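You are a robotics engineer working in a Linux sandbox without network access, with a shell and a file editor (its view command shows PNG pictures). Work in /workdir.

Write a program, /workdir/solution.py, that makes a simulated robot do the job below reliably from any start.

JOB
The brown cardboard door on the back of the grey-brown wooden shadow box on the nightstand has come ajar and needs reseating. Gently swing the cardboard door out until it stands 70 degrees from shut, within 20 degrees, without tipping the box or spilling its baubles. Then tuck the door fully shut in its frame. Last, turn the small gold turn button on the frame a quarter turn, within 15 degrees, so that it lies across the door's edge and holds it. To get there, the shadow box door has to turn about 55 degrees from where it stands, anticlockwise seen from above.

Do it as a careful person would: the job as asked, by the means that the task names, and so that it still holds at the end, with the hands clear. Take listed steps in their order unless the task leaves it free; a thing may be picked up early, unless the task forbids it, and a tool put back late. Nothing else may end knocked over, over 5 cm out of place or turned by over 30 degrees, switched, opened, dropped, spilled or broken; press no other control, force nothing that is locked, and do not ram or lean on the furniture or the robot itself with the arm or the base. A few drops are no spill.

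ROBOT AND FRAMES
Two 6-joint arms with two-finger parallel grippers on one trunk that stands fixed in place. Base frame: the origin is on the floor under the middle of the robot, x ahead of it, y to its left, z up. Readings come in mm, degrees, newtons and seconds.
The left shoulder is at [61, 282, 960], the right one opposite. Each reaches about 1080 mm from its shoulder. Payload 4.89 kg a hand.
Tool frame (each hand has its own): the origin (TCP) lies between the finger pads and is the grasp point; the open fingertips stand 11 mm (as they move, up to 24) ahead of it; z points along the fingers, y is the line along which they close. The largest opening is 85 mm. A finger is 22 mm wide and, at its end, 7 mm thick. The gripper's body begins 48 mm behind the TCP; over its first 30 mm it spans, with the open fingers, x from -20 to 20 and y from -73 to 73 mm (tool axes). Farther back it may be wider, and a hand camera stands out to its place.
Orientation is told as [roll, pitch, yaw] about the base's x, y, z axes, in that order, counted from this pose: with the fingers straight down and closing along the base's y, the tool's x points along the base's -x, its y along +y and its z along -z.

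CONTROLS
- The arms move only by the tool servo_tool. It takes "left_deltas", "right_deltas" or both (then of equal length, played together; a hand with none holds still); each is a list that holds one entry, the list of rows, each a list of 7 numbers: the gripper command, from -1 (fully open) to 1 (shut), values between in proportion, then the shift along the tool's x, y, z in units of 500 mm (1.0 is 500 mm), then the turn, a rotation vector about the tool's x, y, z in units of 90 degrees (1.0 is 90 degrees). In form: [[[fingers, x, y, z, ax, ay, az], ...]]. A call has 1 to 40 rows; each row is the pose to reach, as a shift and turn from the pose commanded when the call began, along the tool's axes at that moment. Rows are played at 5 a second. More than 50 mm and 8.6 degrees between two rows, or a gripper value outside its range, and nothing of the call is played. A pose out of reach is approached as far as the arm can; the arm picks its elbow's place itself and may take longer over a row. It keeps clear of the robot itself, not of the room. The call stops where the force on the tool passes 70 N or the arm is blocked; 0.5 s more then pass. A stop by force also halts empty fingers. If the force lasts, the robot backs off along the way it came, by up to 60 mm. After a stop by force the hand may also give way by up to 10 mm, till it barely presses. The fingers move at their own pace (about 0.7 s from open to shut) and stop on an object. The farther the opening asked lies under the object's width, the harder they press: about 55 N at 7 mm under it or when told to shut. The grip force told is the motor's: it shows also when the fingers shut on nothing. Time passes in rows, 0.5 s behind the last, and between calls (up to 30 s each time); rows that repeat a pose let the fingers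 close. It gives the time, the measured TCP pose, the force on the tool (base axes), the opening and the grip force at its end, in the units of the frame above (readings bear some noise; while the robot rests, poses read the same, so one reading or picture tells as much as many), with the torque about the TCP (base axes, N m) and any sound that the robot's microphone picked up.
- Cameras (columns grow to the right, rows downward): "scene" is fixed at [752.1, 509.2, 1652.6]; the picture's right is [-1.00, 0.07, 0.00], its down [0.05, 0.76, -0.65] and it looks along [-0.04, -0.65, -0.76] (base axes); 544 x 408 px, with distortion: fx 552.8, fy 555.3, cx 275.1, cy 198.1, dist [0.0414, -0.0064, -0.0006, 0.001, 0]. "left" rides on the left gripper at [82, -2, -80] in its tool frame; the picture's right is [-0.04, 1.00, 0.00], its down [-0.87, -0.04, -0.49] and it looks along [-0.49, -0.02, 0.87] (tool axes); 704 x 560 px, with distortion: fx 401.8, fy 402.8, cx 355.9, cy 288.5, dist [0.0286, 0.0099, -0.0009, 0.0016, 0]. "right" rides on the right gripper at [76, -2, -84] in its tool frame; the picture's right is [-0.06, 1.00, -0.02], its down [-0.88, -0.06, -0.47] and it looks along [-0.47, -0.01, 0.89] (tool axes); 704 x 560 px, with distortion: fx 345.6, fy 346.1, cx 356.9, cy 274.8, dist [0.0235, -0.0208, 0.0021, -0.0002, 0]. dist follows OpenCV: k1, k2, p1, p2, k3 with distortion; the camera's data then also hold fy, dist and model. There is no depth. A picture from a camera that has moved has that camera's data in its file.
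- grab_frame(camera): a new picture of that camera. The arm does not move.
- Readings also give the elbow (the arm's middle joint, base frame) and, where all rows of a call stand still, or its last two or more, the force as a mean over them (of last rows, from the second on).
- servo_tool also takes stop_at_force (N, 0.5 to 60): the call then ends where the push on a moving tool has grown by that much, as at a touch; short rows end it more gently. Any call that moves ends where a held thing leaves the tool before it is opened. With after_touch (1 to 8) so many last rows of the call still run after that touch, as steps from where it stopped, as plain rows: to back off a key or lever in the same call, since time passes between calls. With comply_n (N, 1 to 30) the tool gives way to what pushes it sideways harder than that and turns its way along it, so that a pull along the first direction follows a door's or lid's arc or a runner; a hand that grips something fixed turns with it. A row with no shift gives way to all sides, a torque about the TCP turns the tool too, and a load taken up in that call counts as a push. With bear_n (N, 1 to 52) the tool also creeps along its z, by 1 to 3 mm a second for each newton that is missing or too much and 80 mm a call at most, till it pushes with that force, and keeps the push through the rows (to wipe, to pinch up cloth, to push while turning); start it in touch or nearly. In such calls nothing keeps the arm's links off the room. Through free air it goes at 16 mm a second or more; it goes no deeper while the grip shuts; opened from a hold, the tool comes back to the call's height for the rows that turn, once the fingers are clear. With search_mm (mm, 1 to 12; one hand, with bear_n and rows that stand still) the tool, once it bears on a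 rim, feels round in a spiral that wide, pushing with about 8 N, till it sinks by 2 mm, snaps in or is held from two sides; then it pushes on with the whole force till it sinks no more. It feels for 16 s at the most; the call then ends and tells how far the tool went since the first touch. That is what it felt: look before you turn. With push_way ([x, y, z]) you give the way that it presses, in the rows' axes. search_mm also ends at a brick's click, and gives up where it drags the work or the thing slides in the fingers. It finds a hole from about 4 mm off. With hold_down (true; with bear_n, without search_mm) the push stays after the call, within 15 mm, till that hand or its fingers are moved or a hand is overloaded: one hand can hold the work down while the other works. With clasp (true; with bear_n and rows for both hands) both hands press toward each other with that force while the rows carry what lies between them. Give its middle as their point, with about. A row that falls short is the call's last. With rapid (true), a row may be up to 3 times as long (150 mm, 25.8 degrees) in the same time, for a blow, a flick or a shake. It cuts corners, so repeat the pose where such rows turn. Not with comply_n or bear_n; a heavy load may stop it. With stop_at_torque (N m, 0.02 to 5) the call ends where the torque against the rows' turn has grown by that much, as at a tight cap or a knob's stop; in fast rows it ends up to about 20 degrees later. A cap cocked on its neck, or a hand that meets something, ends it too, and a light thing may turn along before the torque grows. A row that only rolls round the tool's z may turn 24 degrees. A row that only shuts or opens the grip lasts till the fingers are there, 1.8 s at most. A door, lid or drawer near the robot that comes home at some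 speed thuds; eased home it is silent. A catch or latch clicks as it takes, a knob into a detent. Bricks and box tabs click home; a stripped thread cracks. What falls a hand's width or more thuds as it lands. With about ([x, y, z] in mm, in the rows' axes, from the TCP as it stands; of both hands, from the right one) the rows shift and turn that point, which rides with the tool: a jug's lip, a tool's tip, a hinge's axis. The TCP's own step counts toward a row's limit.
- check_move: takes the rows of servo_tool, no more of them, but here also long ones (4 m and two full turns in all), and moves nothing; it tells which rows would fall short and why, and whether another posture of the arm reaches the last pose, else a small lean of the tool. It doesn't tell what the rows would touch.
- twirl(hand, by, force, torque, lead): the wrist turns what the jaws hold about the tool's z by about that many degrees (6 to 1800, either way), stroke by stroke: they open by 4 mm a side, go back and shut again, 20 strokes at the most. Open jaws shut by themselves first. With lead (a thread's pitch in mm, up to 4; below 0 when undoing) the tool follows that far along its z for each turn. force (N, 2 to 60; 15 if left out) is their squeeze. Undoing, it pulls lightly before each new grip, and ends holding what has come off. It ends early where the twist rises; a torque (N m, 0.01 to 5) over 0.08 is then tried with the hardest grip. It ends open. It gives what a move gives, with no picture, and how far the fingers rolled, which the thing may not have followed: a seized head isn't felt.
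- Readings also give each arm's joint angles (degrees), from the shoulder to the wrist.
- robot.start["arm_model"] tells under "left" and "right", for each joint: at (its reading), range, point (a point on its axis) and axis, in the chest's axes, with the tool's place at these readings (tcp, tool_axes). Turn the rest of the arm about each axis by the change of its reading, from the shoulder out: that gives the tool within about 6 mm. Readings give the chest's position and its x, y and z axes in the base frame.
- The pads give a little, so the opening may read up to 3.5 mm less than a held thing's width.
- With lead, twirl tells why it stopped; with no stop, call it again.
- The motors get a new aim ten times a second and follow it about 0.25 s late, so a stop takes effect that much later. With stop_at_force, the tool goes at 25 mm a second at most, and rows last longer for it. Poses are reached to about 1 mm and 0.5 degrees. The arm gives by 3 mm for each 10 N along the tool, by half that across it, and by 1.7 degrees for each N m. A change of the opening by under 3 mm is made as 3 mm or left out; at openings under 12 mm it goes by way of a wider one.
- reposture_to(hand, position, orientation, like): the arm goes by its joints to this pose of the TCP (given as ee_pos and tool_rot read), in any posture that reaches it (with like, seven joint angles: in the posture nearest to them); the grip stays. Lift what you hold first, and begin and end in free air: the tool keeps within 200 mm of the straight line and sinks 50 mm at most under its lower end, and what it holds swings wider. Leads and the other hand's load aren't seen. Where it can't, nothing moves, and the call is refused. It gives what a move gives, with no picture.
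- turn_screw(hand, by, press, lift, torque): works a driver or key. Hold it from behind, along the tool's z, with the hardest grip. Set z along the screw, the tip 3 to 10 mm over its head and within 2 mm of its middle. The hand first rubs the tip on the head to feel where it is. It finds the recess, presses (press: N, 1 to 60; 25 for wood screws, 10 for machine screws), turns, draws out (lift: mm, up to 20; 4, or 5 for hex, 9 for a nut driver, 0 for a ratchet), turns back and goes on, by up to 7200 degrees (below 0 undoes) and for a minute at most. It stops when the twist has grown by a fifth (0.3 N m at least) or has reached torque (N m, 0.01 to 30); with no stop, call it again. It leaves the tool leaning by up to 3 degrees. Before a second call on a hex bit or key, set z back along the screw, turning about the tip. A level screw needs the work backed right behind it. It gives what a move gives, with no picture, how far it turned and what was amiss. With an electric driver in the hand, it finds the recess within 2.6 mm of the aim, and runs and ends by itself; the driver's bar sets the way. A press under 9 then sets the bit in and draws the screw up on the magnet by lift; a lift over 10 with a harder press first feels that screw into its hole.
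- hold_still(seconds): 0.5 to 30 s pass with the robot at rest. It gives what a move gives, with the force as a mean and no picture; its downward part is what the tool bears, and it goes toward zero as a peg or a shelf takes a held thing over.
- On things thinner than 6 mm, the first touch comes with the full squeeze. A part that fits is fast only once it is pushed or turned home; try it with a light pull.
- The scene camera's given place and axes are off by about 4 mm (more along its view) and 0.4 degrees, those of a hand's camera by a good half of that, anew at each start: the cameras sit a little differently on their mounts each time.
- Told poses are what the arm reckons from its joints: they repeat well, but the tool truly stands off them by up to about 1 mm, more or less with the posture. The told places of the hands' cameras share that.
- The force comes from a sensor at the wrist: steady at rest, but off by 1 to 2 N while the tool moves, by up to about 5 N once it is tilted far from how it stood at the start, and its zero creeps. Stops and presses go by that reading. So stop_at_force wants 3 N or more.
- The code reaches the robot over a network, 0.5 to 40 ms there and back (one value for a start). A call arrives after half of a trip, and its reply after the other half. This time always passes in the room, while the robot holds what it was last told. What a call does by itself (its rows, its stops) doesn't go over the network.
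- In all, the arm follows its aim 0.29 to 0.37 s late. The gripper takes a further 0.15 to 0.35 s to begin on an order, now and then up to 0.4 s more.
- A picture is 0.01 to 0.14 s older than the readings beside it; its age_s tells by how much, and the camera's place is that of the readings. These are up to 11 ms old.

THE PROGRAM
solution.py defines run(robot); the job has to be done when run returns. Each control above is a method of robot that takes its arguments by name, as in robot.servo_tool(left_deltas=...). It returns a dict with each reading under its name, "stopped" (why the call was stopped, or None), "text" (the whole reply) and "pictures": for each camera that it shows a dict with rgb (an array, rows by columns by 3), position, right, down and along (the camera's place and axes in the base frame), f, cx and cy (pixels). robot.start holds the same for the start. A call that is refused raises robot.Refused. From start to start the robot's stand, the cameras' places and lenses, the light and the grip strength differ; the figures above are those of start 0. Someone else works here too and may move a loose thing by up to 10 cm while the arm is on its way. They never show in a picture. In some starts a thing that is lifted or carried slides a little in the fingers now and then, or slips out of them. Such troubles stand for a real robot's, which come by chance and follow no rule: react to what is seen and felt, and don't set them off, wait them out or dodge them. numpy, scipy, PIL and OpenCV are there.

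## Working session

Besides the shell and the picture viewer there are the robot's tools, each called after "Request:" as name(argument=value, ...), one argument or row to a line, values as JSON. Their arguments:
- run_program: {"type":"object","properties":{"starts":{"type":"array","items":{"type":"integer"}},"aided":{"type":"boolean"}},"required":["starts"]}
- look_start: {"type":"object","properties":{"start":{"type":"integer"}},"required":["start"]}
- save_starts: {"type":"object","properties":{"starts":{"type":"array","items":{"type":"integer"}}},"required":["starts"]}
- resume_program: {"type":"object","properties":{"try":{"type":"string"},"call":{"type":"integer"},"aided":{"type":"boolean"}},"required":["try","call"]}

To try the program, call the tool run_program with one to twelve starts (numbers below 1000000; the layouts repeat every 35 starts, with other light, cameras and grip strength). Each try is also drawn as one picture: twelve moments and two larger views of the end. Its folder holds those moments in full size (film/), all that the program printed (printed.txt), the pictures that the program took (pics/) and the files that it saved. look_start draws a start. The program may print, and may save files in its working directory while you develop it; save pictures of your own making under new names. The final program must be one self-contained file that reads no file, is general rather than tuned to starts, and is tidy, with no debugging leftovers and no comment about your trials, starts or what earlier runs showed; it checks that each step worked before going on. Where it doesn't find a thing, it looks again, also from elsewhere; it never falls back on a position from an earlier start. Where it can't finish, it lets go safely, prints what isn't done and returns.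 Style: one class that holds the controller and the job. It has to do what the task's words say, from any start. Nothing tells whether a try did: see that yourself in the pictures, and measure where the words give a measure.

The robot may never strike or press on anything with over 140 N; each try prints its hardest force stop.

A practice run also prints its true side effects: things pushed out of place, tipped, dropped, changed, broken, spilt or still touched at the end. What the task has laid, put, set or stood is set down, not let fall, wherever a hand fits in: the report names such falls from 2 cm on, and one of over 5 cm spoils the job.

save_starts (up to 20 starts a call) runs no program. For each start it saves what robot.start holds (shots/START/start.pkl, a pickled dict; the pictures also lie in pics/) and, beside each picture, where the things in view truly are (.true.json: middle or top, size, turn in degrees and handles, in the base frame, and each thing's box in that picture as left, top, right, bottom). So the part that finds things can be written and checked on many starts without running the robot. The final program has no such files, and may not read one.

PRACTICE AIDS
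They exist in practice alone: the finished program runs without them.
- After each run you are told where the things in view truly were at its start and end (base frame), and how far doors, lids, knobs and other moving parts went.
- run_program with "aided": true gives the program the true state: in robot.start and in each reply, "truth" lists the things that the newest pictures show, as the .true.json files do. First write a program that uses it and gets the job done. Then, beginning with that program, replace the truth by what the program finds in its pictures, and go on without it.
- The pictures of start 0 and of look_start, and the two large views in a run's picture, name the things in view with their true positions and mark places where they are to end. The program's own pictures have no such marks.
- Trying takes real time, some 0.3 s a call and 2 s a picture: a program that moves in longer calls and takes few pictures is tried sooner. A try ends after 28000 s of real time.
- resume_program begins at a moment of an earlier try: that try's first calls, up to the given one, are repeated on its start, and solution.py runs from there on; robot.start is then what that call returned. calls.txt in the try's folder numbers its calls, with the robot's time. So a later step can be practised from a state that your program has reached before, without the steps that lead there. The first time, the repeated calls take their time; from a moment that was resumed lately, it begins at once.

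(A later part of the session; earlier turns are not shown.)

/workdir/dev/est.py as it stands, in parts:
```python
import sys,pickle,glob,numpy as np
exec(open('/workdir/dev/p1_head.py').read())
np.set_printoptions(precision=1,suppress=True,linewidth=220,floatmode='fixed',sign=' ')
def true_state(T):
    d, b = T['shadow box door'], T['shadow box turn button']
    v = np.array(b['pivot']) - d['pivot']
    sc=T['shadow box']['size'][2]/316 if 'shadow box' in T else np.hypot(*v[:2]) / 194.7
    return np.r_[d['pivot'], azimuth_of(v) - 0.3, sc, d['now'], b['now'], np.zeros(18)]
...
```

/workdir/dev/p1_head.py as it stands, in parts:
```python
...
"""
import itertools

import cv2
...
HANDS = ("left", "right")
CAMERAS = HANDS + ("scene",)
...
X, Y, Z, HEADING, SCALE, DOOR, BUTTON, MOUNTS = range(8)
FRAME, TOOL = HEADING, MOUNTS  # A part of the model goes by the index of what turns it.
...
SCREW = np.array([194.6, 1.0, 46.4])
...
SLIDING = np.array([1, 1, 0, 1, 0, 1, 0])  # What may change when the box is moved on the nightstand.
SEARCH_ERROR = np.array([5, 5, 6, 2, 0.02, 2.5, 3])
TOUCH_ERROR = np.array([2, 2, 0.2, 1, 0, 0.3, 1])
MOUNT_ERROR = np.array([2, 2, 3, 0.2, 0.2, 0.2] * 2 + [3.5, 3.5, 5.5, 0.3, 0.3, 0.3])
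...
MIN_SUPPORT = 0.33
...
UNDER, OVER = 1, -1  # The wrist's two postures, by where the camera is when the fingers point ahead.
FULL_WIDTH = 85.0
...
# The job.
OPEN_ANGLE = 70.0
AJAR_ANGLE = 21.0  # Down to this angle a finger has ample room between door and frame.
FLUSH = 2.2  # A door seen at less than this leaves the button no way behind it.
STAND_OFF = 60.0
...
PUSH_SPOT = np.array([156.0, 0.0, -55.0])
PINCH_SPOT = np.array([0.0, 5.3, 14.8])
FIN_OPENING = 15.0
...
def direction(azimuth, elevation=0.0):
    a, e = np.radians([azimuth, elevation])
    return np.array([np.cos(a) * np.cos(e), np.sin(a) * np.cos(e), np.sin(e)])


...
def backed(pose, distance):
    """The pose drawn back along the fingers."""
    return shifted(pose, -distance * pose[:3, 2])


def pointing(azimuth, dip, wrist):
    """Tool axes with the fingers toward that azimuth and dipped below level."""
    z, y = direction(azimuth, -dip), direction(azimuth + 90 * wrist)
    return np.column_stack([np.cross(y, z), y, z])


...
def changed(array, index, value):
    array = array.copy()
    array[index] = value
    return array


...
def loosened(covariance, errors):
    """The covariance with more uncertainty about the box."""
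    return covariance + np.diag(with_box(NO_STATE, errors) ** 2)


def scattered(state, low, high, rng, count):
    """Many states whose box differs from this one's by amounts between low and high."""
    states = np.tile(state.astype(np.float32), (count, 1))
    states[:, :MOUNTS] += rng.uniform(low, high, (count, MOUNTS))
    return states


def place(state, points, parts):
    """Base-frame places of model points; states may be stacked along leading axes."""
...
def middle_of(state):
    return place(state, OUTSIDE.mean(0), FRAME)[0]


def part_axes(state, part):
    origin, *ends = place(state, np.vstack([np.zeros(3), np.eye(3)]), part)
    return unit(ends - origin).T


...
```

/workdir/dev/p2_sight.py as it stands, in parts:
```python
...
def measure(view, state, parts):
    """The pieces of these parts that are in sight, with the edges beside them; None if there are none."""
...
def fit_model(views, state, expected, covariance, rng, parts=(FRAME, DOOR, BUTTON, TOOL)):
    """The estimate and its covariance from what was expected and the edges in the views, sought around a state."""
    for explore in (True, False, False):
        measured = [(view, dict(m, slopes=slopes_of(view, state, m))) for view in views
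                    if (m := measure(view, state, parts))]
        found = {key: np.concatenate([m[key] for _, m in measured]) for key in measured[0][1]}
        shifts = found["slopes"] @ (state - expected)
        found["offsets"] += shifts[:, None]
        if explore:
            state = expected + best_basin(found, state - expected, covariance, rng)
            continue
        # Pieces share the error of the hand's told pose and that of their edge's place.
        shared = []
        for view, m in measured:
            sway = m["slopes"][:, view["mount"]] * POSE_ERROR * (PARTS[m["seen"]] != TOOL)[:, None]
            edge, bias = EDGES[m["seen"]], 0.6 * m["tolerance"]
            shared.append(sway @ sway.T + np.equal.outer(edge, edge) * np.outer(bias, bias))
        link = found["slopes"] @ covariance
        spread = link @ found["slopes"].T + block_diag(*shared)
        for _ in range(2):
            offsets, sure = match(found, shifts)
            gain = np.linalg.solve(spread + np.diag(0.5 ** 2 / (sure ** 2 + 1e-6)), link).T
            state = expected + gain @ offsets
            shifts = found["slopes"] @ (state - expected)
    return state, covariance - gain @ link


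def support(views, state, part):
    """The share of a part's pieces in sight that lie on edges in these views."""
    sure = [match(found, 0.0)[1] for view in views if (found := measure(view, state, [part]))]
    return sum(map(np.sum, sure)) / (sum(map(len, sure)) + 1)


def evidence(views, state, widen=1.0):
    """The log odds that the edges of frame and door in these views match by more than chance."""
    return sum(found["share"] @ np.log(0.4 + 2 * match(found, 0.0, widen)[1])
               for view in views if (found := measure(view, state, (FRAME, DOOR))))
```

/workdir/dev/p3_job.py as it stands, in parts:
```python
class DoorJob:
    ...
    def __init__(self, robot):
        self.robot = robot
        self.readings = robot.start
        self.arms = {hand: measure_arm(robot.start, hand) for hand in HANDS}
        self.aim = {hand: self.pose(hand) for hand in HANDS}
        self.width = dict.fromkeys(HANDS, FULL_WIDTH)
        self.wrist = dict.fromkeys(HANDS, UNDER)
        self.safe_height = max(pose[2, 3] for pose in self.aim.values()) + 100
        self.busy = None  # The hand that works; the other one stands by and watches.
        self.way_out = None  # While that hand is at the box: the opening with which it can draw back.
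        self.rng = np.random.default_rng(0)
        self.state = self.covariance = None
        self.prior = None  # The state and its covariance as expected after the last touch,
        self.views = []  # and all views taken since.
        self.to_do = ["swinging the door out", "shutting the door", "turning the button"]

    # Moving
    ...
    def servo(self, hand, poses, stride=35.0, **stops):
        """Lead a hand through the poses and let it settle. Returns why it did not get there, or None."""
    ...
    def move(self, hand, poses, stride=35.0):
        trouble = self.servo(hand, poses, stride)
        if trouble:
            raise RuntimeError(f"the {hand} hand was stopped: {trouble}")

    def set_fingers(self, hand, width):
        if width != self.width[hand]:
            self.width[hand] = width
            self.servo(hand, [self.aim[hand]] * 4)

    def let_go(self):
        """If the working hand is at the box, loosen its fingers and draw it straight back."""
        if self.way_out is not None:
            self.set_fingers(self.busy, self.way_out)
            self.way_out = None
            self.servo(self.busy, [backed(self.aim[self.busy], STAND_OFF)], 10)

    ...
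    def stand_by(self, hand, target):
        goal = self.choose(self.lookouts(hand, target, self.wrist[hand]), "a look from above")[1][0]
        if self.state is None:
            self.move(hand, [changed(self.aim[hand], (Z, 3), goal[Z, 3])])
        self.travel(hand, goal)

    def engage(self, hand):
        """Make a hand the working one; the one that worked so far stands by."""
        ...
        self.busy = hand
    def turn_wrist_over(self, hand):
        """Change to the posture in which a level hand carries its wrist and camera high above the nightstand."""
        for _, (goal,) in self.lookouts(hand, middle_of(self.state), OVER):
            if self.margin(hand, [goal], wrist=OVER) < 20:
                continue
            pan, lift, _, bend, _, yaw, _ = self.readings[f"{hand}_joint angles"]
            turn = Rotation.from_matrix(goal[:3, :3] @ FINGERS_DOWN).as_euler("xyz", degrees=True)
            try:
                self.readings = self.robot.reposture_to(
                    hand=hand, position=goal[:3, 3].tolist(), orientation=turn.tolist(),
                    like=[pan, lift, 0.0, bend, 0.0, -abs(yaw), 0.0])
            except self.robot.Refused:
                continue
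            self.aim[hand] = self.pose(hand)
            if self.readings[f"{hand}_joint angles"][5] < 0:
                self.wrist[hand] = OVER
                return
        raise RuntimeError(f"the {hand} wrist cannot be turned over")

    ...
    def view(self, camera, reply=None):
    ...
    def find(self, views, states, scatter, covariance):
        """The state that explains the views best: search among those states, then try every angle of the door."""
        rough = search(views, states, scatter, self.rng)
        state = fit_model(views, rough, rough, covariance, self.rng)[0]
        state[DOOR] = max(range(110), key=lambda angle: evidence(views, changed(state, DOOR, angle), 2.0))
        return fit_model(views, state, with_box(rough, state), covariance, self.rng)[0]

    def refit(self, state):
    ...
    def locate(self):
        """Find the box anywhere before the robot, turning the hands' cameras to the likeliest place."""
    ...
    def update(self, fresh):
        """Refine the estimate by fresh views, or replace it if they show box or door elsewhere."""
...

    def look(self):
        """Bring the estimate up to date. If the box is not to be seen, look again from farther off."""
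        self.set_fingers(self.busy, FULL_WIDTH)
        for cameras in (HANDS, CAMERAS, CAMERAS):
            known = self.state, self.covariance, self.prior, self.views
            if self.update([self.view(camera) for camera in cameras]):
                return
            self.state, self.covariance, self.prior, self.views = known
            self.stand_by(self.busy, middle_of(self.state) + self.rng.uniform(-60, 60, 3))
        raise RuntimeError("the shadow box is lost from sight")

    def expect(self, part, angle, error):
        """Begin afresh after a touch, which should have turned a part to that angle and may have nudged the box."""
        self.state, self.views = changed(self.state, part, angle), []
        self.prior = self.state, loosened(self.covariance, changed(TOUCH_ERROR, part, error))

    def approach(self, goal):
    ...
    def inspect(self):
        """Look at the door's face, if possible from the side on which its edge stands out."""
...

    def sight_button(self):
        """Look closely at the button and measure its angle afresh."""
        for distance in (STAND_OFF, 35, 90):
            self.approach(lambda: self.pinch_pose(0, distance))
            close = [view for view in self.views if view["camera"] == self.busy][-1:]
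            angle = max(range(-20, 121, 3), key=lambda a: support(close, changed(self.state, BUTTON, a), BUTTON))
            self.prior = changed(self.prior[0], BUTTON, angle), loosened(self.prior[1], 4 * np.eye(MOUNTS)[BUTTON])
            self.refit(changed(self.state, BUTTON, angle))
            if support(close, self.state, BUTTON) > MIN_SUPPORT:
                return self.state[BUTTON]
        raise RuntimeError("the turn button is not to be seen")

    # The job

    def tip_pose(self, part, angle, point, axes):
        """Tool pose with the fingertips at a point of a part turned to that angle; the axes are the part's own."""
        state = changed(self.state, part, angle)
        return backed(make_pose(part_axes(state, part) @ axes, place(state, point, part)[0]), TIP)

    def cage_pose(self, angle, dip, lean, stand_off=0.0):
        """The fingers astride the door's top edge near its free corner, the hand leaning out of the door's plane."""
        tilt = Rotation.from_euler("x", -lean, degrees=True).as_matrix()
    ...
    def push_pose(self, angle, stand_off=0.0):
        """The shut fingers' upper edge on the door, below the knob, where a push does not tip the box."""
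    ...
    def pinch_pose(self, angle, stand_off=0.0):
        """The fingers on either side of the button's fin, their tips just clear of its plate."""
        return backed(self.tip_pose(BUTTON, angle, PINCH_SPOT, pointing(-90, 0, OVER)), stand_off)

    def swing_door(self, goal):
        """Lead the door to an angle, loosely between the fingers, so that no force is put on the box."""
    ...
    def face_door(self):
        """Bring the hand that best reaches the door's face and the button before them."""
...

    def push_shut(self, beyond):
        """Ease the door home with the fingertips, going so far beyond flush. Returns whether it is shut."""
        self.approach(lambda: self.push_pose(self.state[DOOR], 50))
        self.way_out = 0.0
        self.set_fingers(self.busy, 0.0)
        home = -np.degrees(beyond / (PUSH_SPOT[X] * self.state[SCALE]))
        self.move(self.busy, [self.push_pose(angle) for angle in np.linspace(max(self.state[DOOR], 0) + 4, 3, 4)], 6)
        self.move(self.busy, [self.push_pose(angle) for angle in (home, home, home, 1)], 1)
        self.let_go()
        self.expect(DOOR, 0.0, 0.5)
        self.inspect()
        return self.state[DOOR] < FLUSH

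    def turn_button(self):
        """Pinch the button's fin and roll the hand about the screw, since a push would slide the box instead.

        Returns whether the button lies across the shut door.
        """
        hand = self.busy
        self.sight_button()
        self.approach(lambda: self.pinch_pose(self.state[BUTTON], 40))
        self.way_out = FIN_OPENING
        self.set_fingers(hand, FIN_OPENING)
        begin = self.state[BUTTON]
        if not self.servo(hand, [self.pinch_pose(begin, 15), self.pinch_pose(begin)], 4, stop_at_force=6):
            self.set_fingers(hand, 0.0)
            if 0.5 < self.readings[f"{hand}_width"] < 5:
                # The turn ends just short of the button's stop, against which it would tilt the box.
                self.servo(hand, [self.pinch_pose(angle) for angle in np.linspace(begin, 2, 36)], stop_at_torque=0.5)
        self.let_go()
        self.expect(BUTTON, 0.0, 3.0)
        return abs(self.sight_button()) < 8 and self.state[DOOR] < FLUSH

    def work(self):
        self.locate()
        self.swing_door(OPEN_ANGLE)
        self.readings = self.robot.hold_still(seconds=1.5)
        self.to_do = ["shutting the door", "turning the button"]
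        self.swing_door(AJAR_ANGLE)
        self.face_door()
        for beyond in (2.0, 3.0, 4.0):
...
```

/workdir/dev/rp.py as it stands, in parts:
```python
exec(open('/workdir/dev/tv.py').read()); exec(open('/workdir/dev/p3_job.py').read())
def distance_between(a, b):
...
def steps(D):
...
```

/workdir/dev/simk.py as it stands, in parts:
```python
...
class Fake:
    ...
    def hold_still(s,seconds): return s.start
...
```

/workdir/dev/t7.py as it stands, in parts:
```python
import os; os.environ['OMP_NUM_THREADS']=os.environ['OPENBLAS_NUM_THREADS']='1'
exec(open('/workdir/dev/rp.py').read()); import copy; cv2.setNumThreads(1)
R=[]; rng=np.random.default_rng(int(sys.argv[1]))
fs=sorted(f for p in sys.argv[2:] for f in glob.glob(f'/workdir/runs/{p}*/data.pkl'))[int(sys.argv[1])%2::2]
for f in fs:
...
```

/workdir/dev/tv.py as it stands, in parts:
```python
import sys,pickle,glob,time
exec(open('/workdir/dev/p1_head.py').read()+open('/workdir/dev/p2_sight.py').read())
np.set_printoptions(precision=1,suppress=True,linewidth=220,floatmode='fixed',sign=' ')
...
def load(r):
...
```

View /workdir/pics/m.png

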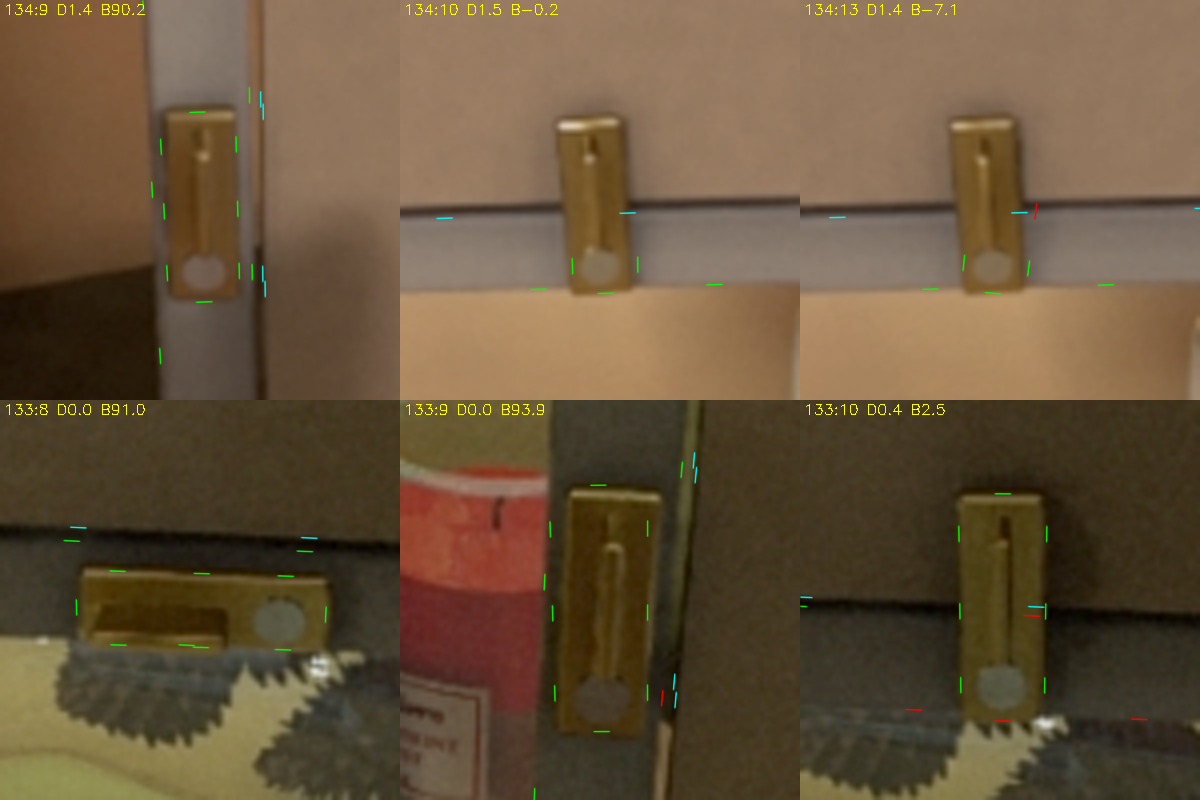

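```bash
cd /workdir && python3 - <<'E'
p='dev/p1_head.py'; s=open(p).read()
s=s.replace("TOUCH_ERROR = np.array([2, 2, 0.2, 1, 0, 0.3, 1])","TOUCH_ERROR = np.array([2, 2, 0.2, 1, 0, 0.1, 1])")
s=s.replace('''def scattered(state''','''def turned(state, covariance, part, angle, error):
    """State and covariance with a part at that angle, whatever was known of it before."""
    others = changed(np.ones(len(state)), part, 0)
    return changed(state, part, angle), changed(covariance * np.outer(others, others), (part, part), error ** 2)


def scattered(state''')
open(p,'w').write(s)
p='dev/p2_sight.py'; s=open(p).read()
s+='''

def door_angle(views, state):
    """The door's angle that suits the views best, whatever the state says of it."""
    return max(range(110), key=lambda angle: evidence(views, changed(state, DOOR, angle), 2.0))


def button_angle(view, state):
    """The button's angle that suits a close view best, whatever the state says of it."""
    return max(range(-6, 97, 2), key=lambda angle: support([view], changed(state, BUTTON, angle), BUTTON))
'''
open(p,'w').write(s)
p='dev/p3_job.py'; s=open(p).read()
s=s.replace("state[DOOR] = max(range(110), key=lambda angle: evidence(views, changed(state, DOOR, angle), 2.0))","state[DOOR] = door_angle(views, state)")
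s=s.replace("""        self.state, self.views = changed(self.state, part, angle), []
        self.prior = self.state, loosened(self.covariance, changed(TOUCH_ERROR, part, error))
""","""        self.prior = turned(self.state, loosened(self.covariance, TOUCH_ERROR), part, angle, error)
        self.state, self.views = self.prior[0], []
""")
old=s[s.index("            close = [view for view"):s.index("        raise RuntimeError(\"the turn button is not")]
s=s.replace(old,'''            close = [view for view in self.views if view["camera"] == self.busy][-1]
            angle = button_angle(close, self.state)
            self.prior = turned(*self.prior, BUTTON, angle, 2.0)
            self.refit(changed(self.state, BUTTON, angle))
            if support([close], self.state, BUTTON) > MIN_SUPPORT:
                return self.state[BUTTON]
''')
s=s.replace("""        self.expect(DOOR, 0.0, 0.5)
        self.inspect()
        return self.state[DOOR] < FLUSH
""","""        self.expect(DOOR, 0.0, 0.1)
        self.inspect()
        return self.door_is_shut()
""")
s=s.replace("return abs(self.sight_button()) < 8 and self.state[DOOR] < FLUSH","return abs(self.sight_button()) < 8 and self.door_is_shut()")
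s=s.replace('''    def sight_button(self):''','''    def door_is_shut(self):
        """Measure the door's angle afresh in the latest views; an open door is taken into the estimate."""
        angle = door_angle(self.views, self.state)
        if angle > FLUSH:
            self.prior = turned(*self.prior, DOOR, angle, 2.0)
            self.refit(changed(self.state, DOOR, angle))
        return angle <= FLUSH

    def sight_button(self):''')
s=s.replace("return backed(self.tip_pose(BUTTON, angle, PINCH_SPOT, pointing(-90, 0, OVER)), stand_off)","return backed(self.tip_pose(BUTTON, np.clip(angle, 0, 90), PINCH_SPOT, pointing(-90, 0, OVER)), stand_off)")
open(p,'w').write(s)
E
cat > dev/t8.py <<'E'
import os; os.environ['OMP_NUM_THREADS']=os.environ['OPENBLAS_NUM_THREADS']='1'
exec(open('/workdir/dev/rp.py').read())
fs=sorted(f for p in sys.argv[1:] for f in glob.glob(f'/workdir/runs/{p}*/data.pkl'))
for f in fs:
    D=load(f[:-9]); D['expects']=[(p,a,0.1) if (p,a)==(DOOR,0) else (p,a,e) for p,a,e in D['expects']]
    out=[]; busy=D['moves'][-1]['hand']
    for J,V,T,g in steps(D):
        first=not J.views
        J.views=J.views+V; J.refit(J.state)
        if g[0]['epoch']<3 or g[0]['epoch']>4: continue
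        close=[v for v in V if v['camera']==busy][0]; s=''
        if abs(close['tool'][2,0])<0.3 and np.linalg.norm(close['position']-place(J.state,SCREW,FRAME)[0])<230:
            a=button_angle(close,J.state); J.prior=turned(*J.prior,BUTTON,a,2.0); J.refit(changed(J.state,BUTTON,a))
            alt=max(support([close],changed(J.state,BUTTON,b),BUTTON) for b in range(-6,97,2) if abs(b-T[BUTTON])>10)
            s+='scan%3d(%2.0f,%2.0f) '%(a,100*support([close],J.state,BUTTON),100*alt)
        e=J.state
        if first: s+='door%d '%door_angle(V,e)
        err=(place(e,SCREW,FRAME)[0]-g[-1]['truth']['shadow box turn button']['pivot'])@part_axes(e,FRAME)
        out.append(s+'%s%4.1f B%4.1f e%2.0f'%(err if not s else '',e[DOOR],e[BUTTON]-T[BUTTON],evidence(V,e)))
    print(f.split('/')[-2][9:],'|'.join(out[:2]+out[-2:]),flush=True)
E
sleep 540; ls -la /tmp/t7_*; ps aux | grep -c "t7.py"
```

```text
-rw-r--r-- 1 agent agent     0 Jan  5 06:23 /tmp/t7_0.log
-rw-r--r-- 1 agent agent 40914 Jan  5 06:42 /tmp/t7_0.pkl
-rw-r--r-- 1 agent agent     0 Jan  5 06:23 /tmp/t7_1.log
-rw-r--r-- 1 agent agent 42239 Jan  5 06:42 /tmp/t7_1.pkl
3
```

```bash
cd /workdir; pgrep -fc "dev/t7.py"; cat > dev/t7s.py <<'E'
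import pickle,numpy as np,glob
np.set_printoptions(precision=2,suppress=True,linewidth=200)
R=[r for f in glob.glob('/tmp/t7_*.pkl') for r in pickle.load(open(f,'rb'))]
print(len(R),len({r[0] for r in R}))
for kind in ('none','moved','far'):
    for right in (True,False):
        S=[r for r in R if r[2]==kind and (r[5]<7)==right]
        if not S: continue
        A=np.array([r[6:] for r in S])
        print(kind,'right' if right else 'wrong',len(S),'accepted',sum(r[4] for r in S))
        for q in ((0,2,10) if right else (100,98,90)): print('   ',q,np.percentile(A,q,axis=0))
for r in R:
    if (r[5]>=7 and r[4]) or (r[5]<7 and not r[4]): print(r[:3],round(r[3]),r[4],np.array(r[5:]))
E
python3 dev/t7s.py
```

```text
2
720 23
none right 240 accepted 240
    0 [ 0.47  0.31  0.48 12.46 20.92 25.47  0.39]
    2 [ 0.51  0.35  0.57 14.65 22.34 26.07  0.43]
    10 [ 0.54  0.5   0.63 18.98 25.46 28.92  0.47]
moved right 235 accepted 235
    0 [ 0.47  0.35  0.48 13.93 20.84 25.81  0.39]
    2 [ 0.52  0.41  0.58 16.54 22.98 26.74  0.43]
    10 [ 0.55  0.51  0.66 19.85 25.89 29.1   0.48]
moved wrong 5 accepted 2
    100 [ 0.61  0.57  0.75 20.48 27.87 31.51  0.56]
    98 [ 0.61  0.57  0.74 19.65 26.97 30.87  0.56]
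    90 [ 0.6   0.57  0.69 16.34 23.36 28.31  0.55]
far wrong 240 accepted 0
    100 [ 0.19  0.28  0.4  -1.69 -0.78  0.67  0.15]
    98 [ 0.16  0.19  0.25 -6.49 -5.21 -3.82  0.13]
    90 [  0.12   0.13   0.16 -13.15 -10.57  -8.65   0.09]
('119', 8, 'moved') 85 True [ 7.07  0.6   0.56  0.75 20.48 27.87 31.51  0.53]
('114', 5, 'moved') 51 True [54.27  0.61  0.57  0.6  10.14 16.58 20.8   0.56]
```

```bash
cd /workdir && (timeout 560 python3 dev/t8.py 011 013 > /tmp/t8a.log 2>&1 & timeout 560 python3 dev/t8.py 014 015 > /tmp/t8b.log 2>&1; wait); cat /tmp/t8a.log /tmp/t8b.log
```

```text
37 door1 -0.0 B 0.1 e68|scan 92(67,32)  0.0 B 1.3 e47|[-0.6 -0.1  0.1] 0.0 B 0.6 e44|scan  2(63,30) door0  0.0 B-1.5 e48
46 door1  0.0 B 2.2 e55|scan 96(59,39)  0.1 B 4.3 e39|[-0.1 -0.5 -0.4] 0.1 B 3.8 e36|scan  2(72,36) door0  0.1 B-0.3 e37
48 door1  0.0 B 0.7 e82|scan 92(55,35)  0.0 B 1.5 e51|[ 0.6 -0.4 -0.3] 0.0 B 0.9 e60|scan  2(61,30) door0  0.0 B 0.5 e52
105 door1 -0.0 B 0.2 e81|scan 96(65,34)  0.0 B 6.3 e37|[ 0.0 -0.5 -0.0]-0.0 B 5.4 e49|scan  2(70,37) door0  0.0 B-0.2 e41
106 door0 -0.0 B-1.7 e62|scan 94(62,47) -0.0 B 3.4 e49|[-0.6 -0.0 -0.3]-0.1 B 3.0 e38|scan  4(63,40) door0 -0.1 B 1.5 e50
108 door2 -0.0 B-0.3 e84|scan 92(73,39) -0.0 B 1.4 e45|[-0.6 -0.1  0.0] 0.1 B-0.2 e50|scan  2(63,33) door0  0.1 B-0.9 e47
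109 door1  0.0 B 0.1 e66|scan 92(60,46)  0.0 B 0.2 e43|[ 0.5 -0.4  0.3] 0.1 B 0.7 e48|scan  2(70,38) door0  0.0 B-0.8 e42
110 door2  0.0 B 0.2 e76|scan 92(78,50)  0.0 B 1.5 e31|[-0.6 -0.4  0.9] 0.0 B 1.2 e41|scan  2(73,38) door1 -0.0 B-0.5 e31
111 door1 -0.0 B-2.6 e100|scan 94(57,34)  0.0 B 6.0 e52|[ 0.3 -0.2  0.4] 0.0 B 1.3 e52|scan  0(52,35) door0  0.0 B-0.4 e54
112 door1 -0.0 B-1.3 e56|scan 86(66,32)  0.0 B-4.5 e23|[-1.0  0.3 -0.8]-0.0 B-5.0 e29|scan  4(72,37) door1  0.0 B 1.8 e23
113 door2 -0.0 B-2.2 e92|scan 86(69,38) -0.0 B-4.0 e47|[ 0.1 -0.4 -0.7]-0.0 B-2.9 e55|scan  0(70,38) door0 -0.1 B-0.9 e50
114 door0  0.0 B 0.0 e58|scan 92(68,41)  0.0 B 2.5 e45|[-0.0  0.4 -0.6] 0.1 B 0.0 e44|scan  4(71,30) door0  0.1 B 1.1 e46
115 door0  0.0 B-0.3 e65|scan 92(59,33)  0.0 B 1.0 e44|[ 0.5  0.5  0.2] 0.1 B 0.8 e45|scan  4(57,28) door0  0.1 B 0.5 e46
117 door1 -0.0 B 0.7 e65|scan 90(69,45)  0.0 B-0.1 e46|[ 0.8  0.4  1.7] 0.0 B-0.3 e43|scan  4(72,35) door0  0.1 B 1.3 e47
119 door2 -0.0 B-0.1 e74|scan 86(69,37) -0.0 B-4.0 e38|[ 0.0  0.0 -0.3] 0.0 B 0.3 e35|scan  2(73,35) door0 -0.0 B-0.7 e39
120 door1 -0.0 B 0.6 e56|scan 92(65,36)  0.0 B 1.3 e29|[ 0.9 -0.3  0.3]-0.0 B 0.1 e36|scan  2(65,26) door0  0.0 B-0.3 e33
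121 door0 -0.0 B 1.4 e67|scan 92(64,39)  0.0 B 1.5 e55|[ 1.7  0.1  0.1] 0.0 B 1.3 e47|scan  0(55,29) door0  0.0 B-1.2 e53
122 door0 -0.0 B 0.7 e61|scan 92(63,43) -0.0 B 2.0 e44|[-0.1  0.1 -0.2]-0.0 B 1.7 e44|scan  4(70,34) door0 -0.0 B-0.2 e46
123 door0 -0.0 B 0.7 e49|scan 92(57,39)  0.0 B 1.4 e29|[-0.6 -1.5 -0.7]-0.1 B 0.2 e38|scan  2(53,30) door0 -0.0 B 1.4 e32
124 door1 -0.0 B 0.1 e63|scan 88(53,31)  0.0 B-1.7 e30|[ 0.5 -0.5 -0.2] 0.1 B-0.6 e32|scan  0(66,28) door0  0.1 B-1.3 e34
125 door0 -0.0 B-0.2 e79|scan 92(65,33) -0.0 B 0.6 e51|[-0.4 -0.0 -0.4]-0.0 B 0.6 e50|scan  2(64,28) door0  0.0 B 0.5 e50
126 door0 -0.0 B-0.3 e92|scan 92(65,42) -0.0 B 0.4 e66|[ 0.5 -0.9 -0.5]-0.1 B 0.3 e59|scan  2(63,43) door0 -0.1 B-0.8 e63
127 door0 -0.0 B 0.2 e39|scan 92(71,38) -0.0 B 2.0 e29|[ 0.5 -0.7 -0.9] 0.0 B 0.7 e31|scan  4(72,35) door0 -0.0 B 0.5 e42
128 door0 -0.0 B 0.4 e65|scan 94(65,38)  0.0 B 0.9 e47|[ 0.2 -0.3 -0.0] 0.0 B 0.9 e49|scan  2(72,34) door0  0.0 B-0.3 e53
129 door0 -0.0 B 0.2 e48|scan 94(56,49) -0.0 B 3.3 e33|[-0.6 -0.2  0.4]-0.0 B 1.2 e36|scan  4(78,38) door0 -0.0 B 1.3 e34
130 door1 -0.0 B-0.3 e54|scan 96(64,41)  0.1 B 4.7 e37|[-0.7 -0.7  0.0] 0.1 B 4.1 e31|scan  2(74,34) door0  0.1 B-0.1 e35
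131 door1 -0.0 B 1.1 e50|scan 92(74,46) -0.0 B 1.3 e29|[-0.1  0.8 -0.8] 0.0 B 0.8 e32|scan  4(76,33) door0  0.0 B 0.4 e34
132 door0  0.1 B 0.5 e67|scan 94(64,40)  0.1 B 0.9 e47|[-0.1  0.4 -0.0] 0.2 B 1.1 e52|scan  4(68,35) door0  0.2 B 0.6 e47
133 door0 -0.0 B 2.0 e54|scan 90(68,35)  0.0 B 0.4 e45|[ 0.3 -0.3 -0.2]-0.0 B 0.0 e37|scan  4(70,35) door0  0.1 B 0.2 e33
134 door2 -0.0 B-0.7 e57|scan 86(71,45) -0.0 B-4.3 e40|scan  4(63,36) door1 -0.0 B 0.1 e40|[ 0.3 -0.0 -0.3]-0.1 B 1.6 e45
135 door1 -0.0 B-1.2 e58|scan 92(61,38) -0.0 B 0.4 e30|[-0.5 -0.1 -1.3]-0.0 B 0.4 e26|scan  2(72,32) door1 -0.0 B-0.7 e27
136 door1 -0.0 B-1.2 e57|scan 86(67,38) -0.0 B-4.2 e29|[-0.1 -0.3  0.1]-0.0 B-3.0 e35|scan  0(69,40) door1 -0.0 B-0.9 e30
137 door1 -0.0 B 0.6 e52|scan 90(77,49) -0.0 B 0.8 e39|[-0.2 -0.5 -0.4]-0.0 B 1.3 e40|scan  2(74,38) door0 -0.0 B-0.3 e36
138 door0 -0.0 B-0.3 e60|scan 92(70,48)  0.0 B 1.3 e46|[ 0.0  0.2  0.2] 0.0 B 0.4 e43|scan  0(69,40) door0  0.0 B-0.9 e47
139 door0  0.0 B 0.3 e64|scan 92(70,41)  0.0 B 1.2 e38|[ 0.2 -0.6  0.4] 0.0 B 2.8 e36|scan  2(60,35) door0  0.0 B 0.9 e39
```

```bash
cd /workdir && cat > dev/t9.py <<'E'
import os; os.environ['OMP_NUM_THREADS']=os.environ['OPENBLAS_NUM_THREADS']='1'
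exec(open('/workdir/dev/rp.py').read())
fs=sorted(f for p in sys.argv[2:] for f in glob.glob(f'/workdir/runs/{p}*/data.pkl')); R=[]
for f in fs:
    D=load(f[:-9]); D['expects']=[(p,a,0.1) if (p,a)==(DOOR,0) else (p,a,e) for p,a,e in D['expects']]
    for J,V,T,g in steps(D):
        J.views=J.views+V; J.refit(J.state)
        if g[0]['epoch']==3:
            S=[changed(J.state,DOOR,a) for a in range(110)]
            R.append([[evidence(V,s,2.) for s in S],[evidence(V,s) for s in S],[100*support(V,s,DOOR) for s in S]]); break
np.save(f'/tmp/t9_{sys.argv[1]}.npy',R)
E
(python3 dev/t9.py 0 011 013 & python3 dev/t9.py 1 014 015; wait); python3 - <<'E'
import numpy as np,pickle,glob
np.set_printoptions(precision=1,suppress=True,linewidth=200)
R=np.vstack([np.load(f'/tmp/t9_{i}.npy') for i in (0,1)])
for k in range(3):
    print(k,np.bincount(R[:,k].argmax(1)),'mean',(R[:,k]-R[:,k,:1]).mean(0)[:10])
    for n in (3,4): print('  margin',n,np.sort(R[:,k,:n].max(1)-R[:,k,n:].max(1))[:8])
np.set_printoptions(precision=2)
for r in [r for f in glob.glob('/tmp/t7_*.pkl') for r in pickle.load(open(f,'rb'))]:
    if r[2]=='moved' and r[5]>7 or r[2]=='none' and r[9]<13: print(r[:3],round(r[3]),r[4],np.array(r[5:]))
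E
```

```text
0 [15 15  5] mean [  0.    0.2  -2.2  -7.2 -13.  -16.9 -20.1 -22.4 -23.5 -25.5]
  margin 3 [0.5 2.6 3.1 3.3 4.9 5.1 5.2 5.6]
  margin 4 [ 3.8  5.1  5.9  6.4  7.   8.6  9.4 10.4]
1 [17 13  5] mean [  0.   -0.7  -4.5 -12.7 -19.5 -21.6 -24.1 -26.5 -27.9 -29.8]
  margin 3 [ 1.1  2.5  4.   6.6  8.   8.6  8.7 11.1]
  margin 4 [ 6.1  7.4  9.2 10.5 13.8 14.7 15.1 15.8]
2 [24  9  2] mean [  0.   -3.7  -9.9 -19.3 -25.  -26.6 -28.  -30.2 -31.8 -33.5]
  margin 3 [ 4.   7.   7.2  9.4 11.3 13.  13.2 13.6]
  margin 4 [ 4.5  7.2 10.4 11.2 17.8 18.  19.  19.3]
('119', 8, 'moved') 85 True [ 7.07  0.6   0.56  0.75 20.48 27.87 31.51  0.53]
('129', 5, 'moved') 75 True [16.86  0.36  0.69  0.79 10.3  19.92 24.99  0.34]
('129', 6, 'moved') 19 True [14.82  0.49  0.54  0.57 10.54 19.53 23.98  0.44]
('129', 7, 'moved') 63 False [ 72.06   0.17   0.19   0.2  -16.95 -10.44  -5.71   0.01]
('129', 8, 'moved') 53 True [15.31  0.51  0.61  0.7   9.65 18.01 22.16  0.47]
('129', 9, 'moved') 90 False [114.16   0.1    0.02   0.02 -37.13 -31.64 -27.32   0.06]
('46', 5, 'moved') 75 False [64.35  0.49  0.54  0.56  4.61 12.12 17.17  0.47]
('114', 0, 'moved') 43 False [ 71.12   0.07   0.18   0.18 -51.85 -39.72 -30.16   0.06]
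('114', 4, 'moved') 16 False [54.27  0.54  0.52  0.54  6.17 16.58 23.52  0.48]
('114', 5, 'moved') 51 True [54.27  0.61  0.57  0.6  10.14 16.58 20.8   0.56]
('124', 7, 'none') 0 True [ 3.98  0.58  0.32  0.74 12.97 20.92 25.47  0.57]
('124', 9, 'none') 0 True [ 3.73  0.57  0.31  0.7  12.46 20.92 25.7   0.5 ]
```

```bash
cd /workdir && python3 - <<'E'
def sub(p,*pairs):
    s=open(p).read()
    for a,b in pairs:
        assert s.count(a)==1,(p,a)
        s=s.replace(a,b)
    open(p,'w').write(s)
sub('dev/p1_head.py',
 ("SEARCH_ERROR = np.array([5, 5, 6, 2, 0.02, 2.5, 3])","SEARCH_ERROR = np.array([5, 5, 6, 2, 0.02, 2.5, 1])"),
 ("TOUCH_ERROR = np.array([2, 2, 0.2, 1, 0, 0.1, 1])","TOUCH_ERROR = np.array([2, 2, 0.2, 1, 0, 0.1, 0.2])"),
 ("FLUSH = 2.2  # A door seen at less than this leaves the button no way behind it.","FLUSH = 3.0  # A door seen at no more than this leaves the button no way behind it.\nACROSS = 8.0  # A button seen within this of level lies across the door's edge."))
sub('dev/p2_sight.py',
 ("""                    if (m := measure(view, state, parts))]
""","""                    if (m := measure(view, state, parts))]
        if not measured:
            return expected, covariance
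"""))
s=open('dev/p3_job.py').read()
sub('dev/p3_job.py',
 (s[s.index("    def door_is_shut"):s.index("    # The job\n")],'''    def correct(self, part, angle, tolerance):
        """Take a part's freshly measured angle into the estimate if the two disagree."""
        if abs(angle - self.state[part]) > tolerance:
            self.prior = turned(*self.prior, part, angle, 2.0)
            self.refit(changed(self.state, part, angle))

    def door_is_shut(self):
        angle = door_angle(self.views, self.state)
        self.correct(DOOR, angle, FLUSH)
        return angle <= FLUSH

    def button_is_across(self):
        """Look closely at the button and measure its angle afresh."""
        for distance in (STAND_OFF, 35, 90):
            self.approach(lambda: self.pinch_pose(0, distance))
            close = [view for view in self.views if view["camera"] == self.busy][-1]
            angle = button_angle(close, self.state)
            if support([close], changed(self.state, BUTTON, angle), BUTTON) > MIN_SUPPORT:
                self.correct(BUTTON, angle, ACROSS)
                return angle <= ACROSS
        raise RuntimeError("the turn button is not to be seen")

'''),
 (s[s.index("    def push_shut"):],'''    def push_shut(self, beyond):
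        """Ease the door home with the fingertips, going so far beyond flush, and look at it."""
        self.approach(lambda: self.push_pose(self.state[DOOR], 50))
        self.way_out = 0.0
        self.set_fingers(self.busy, 0.0)
        home = -np.degrees(beyond / (PUSH_SPOT[X] * self.state[SCALE]))
        self.move(self.busy, [self.push_pose(angle) for angle in np.linspace(max(self.state[DOOR], 0) + 4, 3, 4)], 6)
        self.move(self.busy, [self.push_pose(angle) for angle in (home, home, home, 1)], 1)
        self.let_go()
        self.expect(DOOR, 0.0, 0.1)
        self.inspect()

    def turn_button(self):
        """Pinch the button's fin and roll the hand about the screw, since a push would slide the box instead."""
        hand = self.busy
        self.approach(lambda: self.pinch_pose(self.state[BUTTON], 40))
        self.way_out = FIN_OPENING
        self.set_fingers(hand, FIN_OPENING)
        begin = self.state[BUTTON]
        if not self.servo(hand, [self.pinch_pose(begin, 15), self.pinch_pose(begin)], 4, stop_at_force=6):
            self.set_fingers(hand, 0.0)
            if 0.5 < self.readings[f"{hand}_width"] < 5:
                # The turn ends just short of the button's stop, against which it would tilt the box.
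                self.servo(hand, [self.pinch_pose(angle) for angle in np.linspace(begin, 2, 36)], stop_at_torque=0.5)
        self.let_go()
        self.expect(BUTTON, 0.0, 3.0)

    def work(self):
        self.locate()
        self.swing_door(OPEN_ANGLE)
        self.readings = self.robot.hold_still(seconds=1.5)
        self.done = 1
        self.swing_door(AJAR_ANGLE)
        self.face_door()
        for beyond in (2.0, 3.0, 4.0):
            self.push_shut(beyond)
            if not self.door_is_shut():
                continue
            across = self.button_is_across()
            if not across:
                self.turn_button()
                across = self.button_is_across()
            self.done = 2 + across if self.door_is_shut() else 1
            if self.done == 3:
                self.engage(None)
                return
        raise RuntimeError("it has not worked in three attempts")


def run(robot):
    job = DoorJob(robot)
    try:
        job.work()
    except (RuntimeError, robot.Refused) as trouble:
        with contextlib.suppress(robot.Refused):
            job.let_go()
        print(f"Not done: {', '.join(STEPS[job.done:])} ({trouble}).")
    else:
        print("The door was swung out and is shut, and the button lies across its edge.")
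'''),
 ('''        self.to_do = ["swinging the door out", "shutting the door", "turning the button"]
''','''        self.done = 0  # How many of the job's steps.
'''))
sub('dev/p1_head.py',("import itertools\n","import contextlib\nimport itertools\n"),
 ("OPEN_ANGLE = 70.0\n",'STEPS = ("swinging the door out", "shutting the door", "turning the button", "raising the hand")\nOPEN_ANGLE = 70.0\n'))
E
cat dev/p1_head.py dev/p2_sight.py dev/p3_job.py > dev/final.py; python3 -m pyflakes dev/final.py 2>&1 | head; awk 'length>120{print FNR}' dev/final.py
cat dev/final.py dev/logged.py > solution.py
cat >> solution.py <<'E'

_Logged = DoorJob
class DoorJob(_Logged):
    """Test harness: before some approaches the estimate is made stale, as if the box had been moved."""
    n = 0
    def approach(self, goal):
        self.n += 1
        rng = np.random.default_rng(int(abs(self.robot.start['left_ee_pos'][0]) * 10) + self.n)
        if self.n in (1, 3, 4):
            s = self.state.copy(); m = middle_of(s); s[HEADING] += rng.uniform(-8, 8)
            s[:3] += m - middle_of(s) + rng.uniform(30, 70) * direction(s[HEADING] + 90 + rng.uniform(-70, 70))
            self.state, self.views, self.prior = s, [], (s, self.covariance); self.notes.append('MOVED')
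        super().approach(goal)
E
python3 -c "import solution"
```

```text
python3.13: No module named pyflakes
```

Request:
run_program(
  starts=[140,149,164,159],
  aided=true,
)

```text
start 140: the program ran to its end; ended at 179 s after 70 calls; force stops 0; side effects: none; picture: runs/016_start140/film.png
truly, at the start (base frame, mm): shadow box door middle [858.0, -28.0, 875.0], turned to 15.0 degrees (shut 0.0, open 120.0); shadow box turn button middle [896.0, 71.0, 932.0], turned to 90.0 degrees (shut 0.0, open 90.0); gift bow middle [912.0, -37.0, 1047.0], turned 78.0 degrees
truly, at the end (base frame, mm): shadow box door middle [883.0, -29.0, 875.0], turned to 0.0 degrees (shut 0.0, open 120.0); shadow box turn button middle [896.0, 61.0, 922.0], turned to 2.2 degrees (shut 0.0, open 90.0)
truly, parts that move: shadow box door turns from 0 (shut) to 120 (open) degrees: 15 at the start, 0 to 69.9 on the way, 0 at the end; shadow box turn button turns from 0 (shut) to 90 (open) degrees: 90 at the start, 2.2 to 90 on the way, 2.2 at the end; top nightstand drawer slides from 0 (shut) to 298 (open) mm: 0 at the start, 0 to 0 on the way, 0 at the end
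1.2:185 MOVED 1.7:87! 1.8:90 2.9:82 3.1:80 2.1:105 2.4:59 MOVED 3.3:50! 3.2:47 2.0:64 MOVED 2.5:34! 2.5:32 2.4:36 2.7:30 cpu 50
The door was swung out and is shut, and the button lies across its edge.

start 149: the program ran to its end; ended at 185 s after 74 calls; force stops 0; side effects: none; picture: runs/016_start149/film.png
truly, at the start (base frame, mm): shadow box door middle [752.0, -75.0, 883.0], turned to 15.0 degrees (shut 0.0, open 120.0); shadow box turn button middle [824.0, 5.0, 940.0], turned to 90.0 degrees (shut 0.0, open 90.0); gift bow middle [800.0, -103.0, 1056.0], turned 58.0 degrees; bauble middle [774.0, -145.0, 873.0], turned -145.0 degrees; bauble middle [762.0, -165.0, 837.0], turned 164.0 degrees; shadow box middle [800.0, -102.0, 883.0], turned 58.0 degrees; bauble middle [775.0, -144.0, 800.0], turned 153.0 degrees
truly, at the end (base frame, mm): shadow box door middle [775.0, -85.0, 883.0], turned to 0.0 degrees (shut 0.0, open 120.0); shadow box turn button middle [820.0, -4.0, 930.0], turned to 2.6 degrees (shut 0.0, open 90.0); gift bow middle [801.0, -103.0, 1056.0], turned 57.0 degrees
truly, parts that move: shadow box door turns from 0 (shut) to 120 (open) degrees: 15 at the start, 0 to 70.1 on the way, 0 at the end; shadow box turn button turns from 0 (shut) to 90 (open) degrees: 90 at the start, 2.6 to 90 on the way, 2.6 at the end; top nightstand drawer slides from 0 (shut) to 301 (open) mm: 0 at the start, 0 to 0 on the way, 0 at the end; middle nightstand drawer slides from 0 (shut) to 301 (open) mm: 0 at the start, 0 to 0 on the way, 0 at the end
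0.8:166 MOVED 0.7:75! 0.8:75 0.8:81 0.8:81 1.1:85 0.9:57 MOVED 53.7:11LOST! 0.8:98! 0.9:47 1.3:50 MOVED 1.2:40! 1.4:39 1.4:41 1.4:40 cpu 52
The door was swung out and is shut, and the button lies across its edge.

start 164: the program ran to its end; ended at 180 s after 70 calls; force stops 0; side effects: none; picture: runs/016_start164/film.png
truly, at the start (base frame, mm): shadow box door middle [745.0, 70.0, 883.0], turned to 15.0 degrees (shut 0.0, open 120.0); shadow box turn button middle [819.0, 148.0, 941.0], turned to 90.0 degrees (shut 0.0, open 90.0); gift bow middle [793.0, 41.0, 1056.0], turned 56.0 degrees; bauble middle [766.0, -1.0, 874.0], turned -146.0 degrees; bauble middle [790.0, 35.0, 878.0], turned 153.0 degrees; shadow box middle [793.0, 41.0, 883.0], turned 56.0 degrees; glass vase middle [908.0, 434.0, 899.0], turned -75.0 degrees; bauble middle [780.0, 20.0, 838.0], turned -118.0 degrees; black jar candle middle [820.0, 306.0, 796.0], turned -61.0 degrees; bauble middle [767.0, 0.0, 800.0], turned 152.0 degrees; bauble middle [807.0, 60.0, 842.0], turned -123.0 degrees; bauble middle [793.0, 40.0, 800.0], turned -150.0 degrees
truly, at the end (base frame, mm): shadow box door middle [776.0, 55.0, 883.0], turned to 0.0 degrees (shut 0.0, open 120.0); shadow box turn button middle [829.0, 131.0, 931.0], turned to 2.2 degrees (shut 0.0, open 90.0); gift bow middle [799.0, 33.0, 1056.0], turned 52.0 degrees
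truly, parts that move: shadow box door turns from 0 (shut) to 120 (open) degrees: 15 at the start, -0 to 70.2 on the way, 0 at the end; shadow box turn button turns from 0 (shut) to 90 (open) degrees: 90 at the start, 2.2 to 90 on the way, 2.2 at the end
2.9:160 MOVED 1.3:69! 1.0:72 1.3:81 1.4:80 1.3:84 1.1:54 MOVED 15.5:28! 15.6:25 1.6:49 MOVED 1.8:46! 1.7:39 1.5:41 1.7:40 cpu 47
The door was swung out and is shut, and the button lies across its edge.

start 159: the program ran to its end; ended at 181 s after 70 calls; force stops 0; side effects: none; picture: runs/016_start159/film.png
truly, at the start (base frame, mm): shadow box door middle [829.0, -152.0, 912.0], turned to 15.0 degrees (shut 0.0, open 120.0); shadow box turn button middle [810.0, -44.0, 971.0], turned to 90.0 degrees (shut 0.0, open 90.0); gift bow middle [882.0, -131.0, 1090.0], turned 110.0 degrees
truly, at the end (base frame, mm): shadow box door middle [851.0, -140.0, 912.0], turned to 0.0 degrees (shut 0.0, open 120.0); shadow box turn button middle [813.0, -53.0, 961.0], turned to 2.4 degrees (shut 0.0, open 90.0); gift bow middle [882.0, -130.0, 1090.0], turned 110.0 degrees
truly, parts that move: shadow box door turns from 0 (shut) to 120 (open) degrees: 15 at the start, 0 to 69.5 on the way, 0 at the end; shadow box turn button turns from 0 (shut) to 90 (open) degrees: 90 at the start, 2.4 to 90 on the way, 2.4 at the end; top nightstand drawer slides from 0 (shut) to 309 (open) mm: 0 at the start, 0 to 0 on the way, 0 at the end
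2.5:168 MOVED 1.9:88! 1.9:91 1.5:94 1.5:97 1.8:94 1.3:68 MOVED 1.1:50! 1.1:51 1.1:62 MOVED 1.2:36! 4.5:28 1.3:26 0.7:29 cpu 51
The door was swung out and is shut, and the button lies across its edge.
```

```bash
cd /workdir && python3 - <<'E'
p='dev/p3_job.py'; s=open(p).read()
old=s[s.index("    def look(self)"):s.index("    def expect(")]
s=s.replace(old,'''    def look(self):
        """Bring the estimate up to date. If the box has moved or is not to be seen, look again from farther off."""
        self.set_fingers(self.busy, FULL_WIDTH)
        for cameras in (HANDS, CAMERAS, CAMERAS, CAMERAS):
            known = self.state, self.covariance, self.prior, self.views
            if not self.update([self.view(camera) for camera in cameras]):
                self.state, self.covariance, self.prior, self.views = known
            elif np.linalg.norm(middle_of(self.state) - middle_of(known[0])) < 10:
                return
            self.stand_by(self.busy, middle_of(self.state) + self.rng.uniform(-60, 60, 3))
        raise RuntimeError("the shadow box is lost from sight")

''')
open(p,'w').write(s)
E
cat dev/p1_head.py dev/p2_sight.py dev/p3_job.py > solution.py; python3 - <<'E'
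import ast,re,collections
src=open('/workdir/solution.py').read(); t=ast.parse(src)
used=collections.Counter([n.id for n in ast.walk(t) if isinstance(n,ast.Name) and isinstance(n.ctx,ast.Load)]+[n.attr for n in ast.walk(t) if isinstance(n,ast.Attribute) and isinstance(n.ctx,ast.Load)])
defs={n.name for n in ast.walk(t) if isinstance(n,(ast.FunctionDef,ast.ClassDef))}|{n.id for n in ast.walk(t) if isinstance(n,ast.Name) and isinstance(n.ctx,ast.Store)}|{n.attr for n in ast.walk(t) if isinstance(n,ast.Attribute) and isinstance(n.ctx,ast.Store)}|{n.arg for n in ast.walk(t) if isinstance(n,ast.arg)}
print('unused',[d for d in defs if not used[d]])
print('undefined self.',{a for a in re.findall(r'self\.(\w+)',src) if a not in defs})
print(max(map(len,src.splitlines())),len(src.splitlines()),re.findall(r'truth|pickle|open\(|print\(',src))
E
```

```text
unused ['__init__', '_', 'run']
undefined self. set()
120 903 ['print(', 'print(']
```

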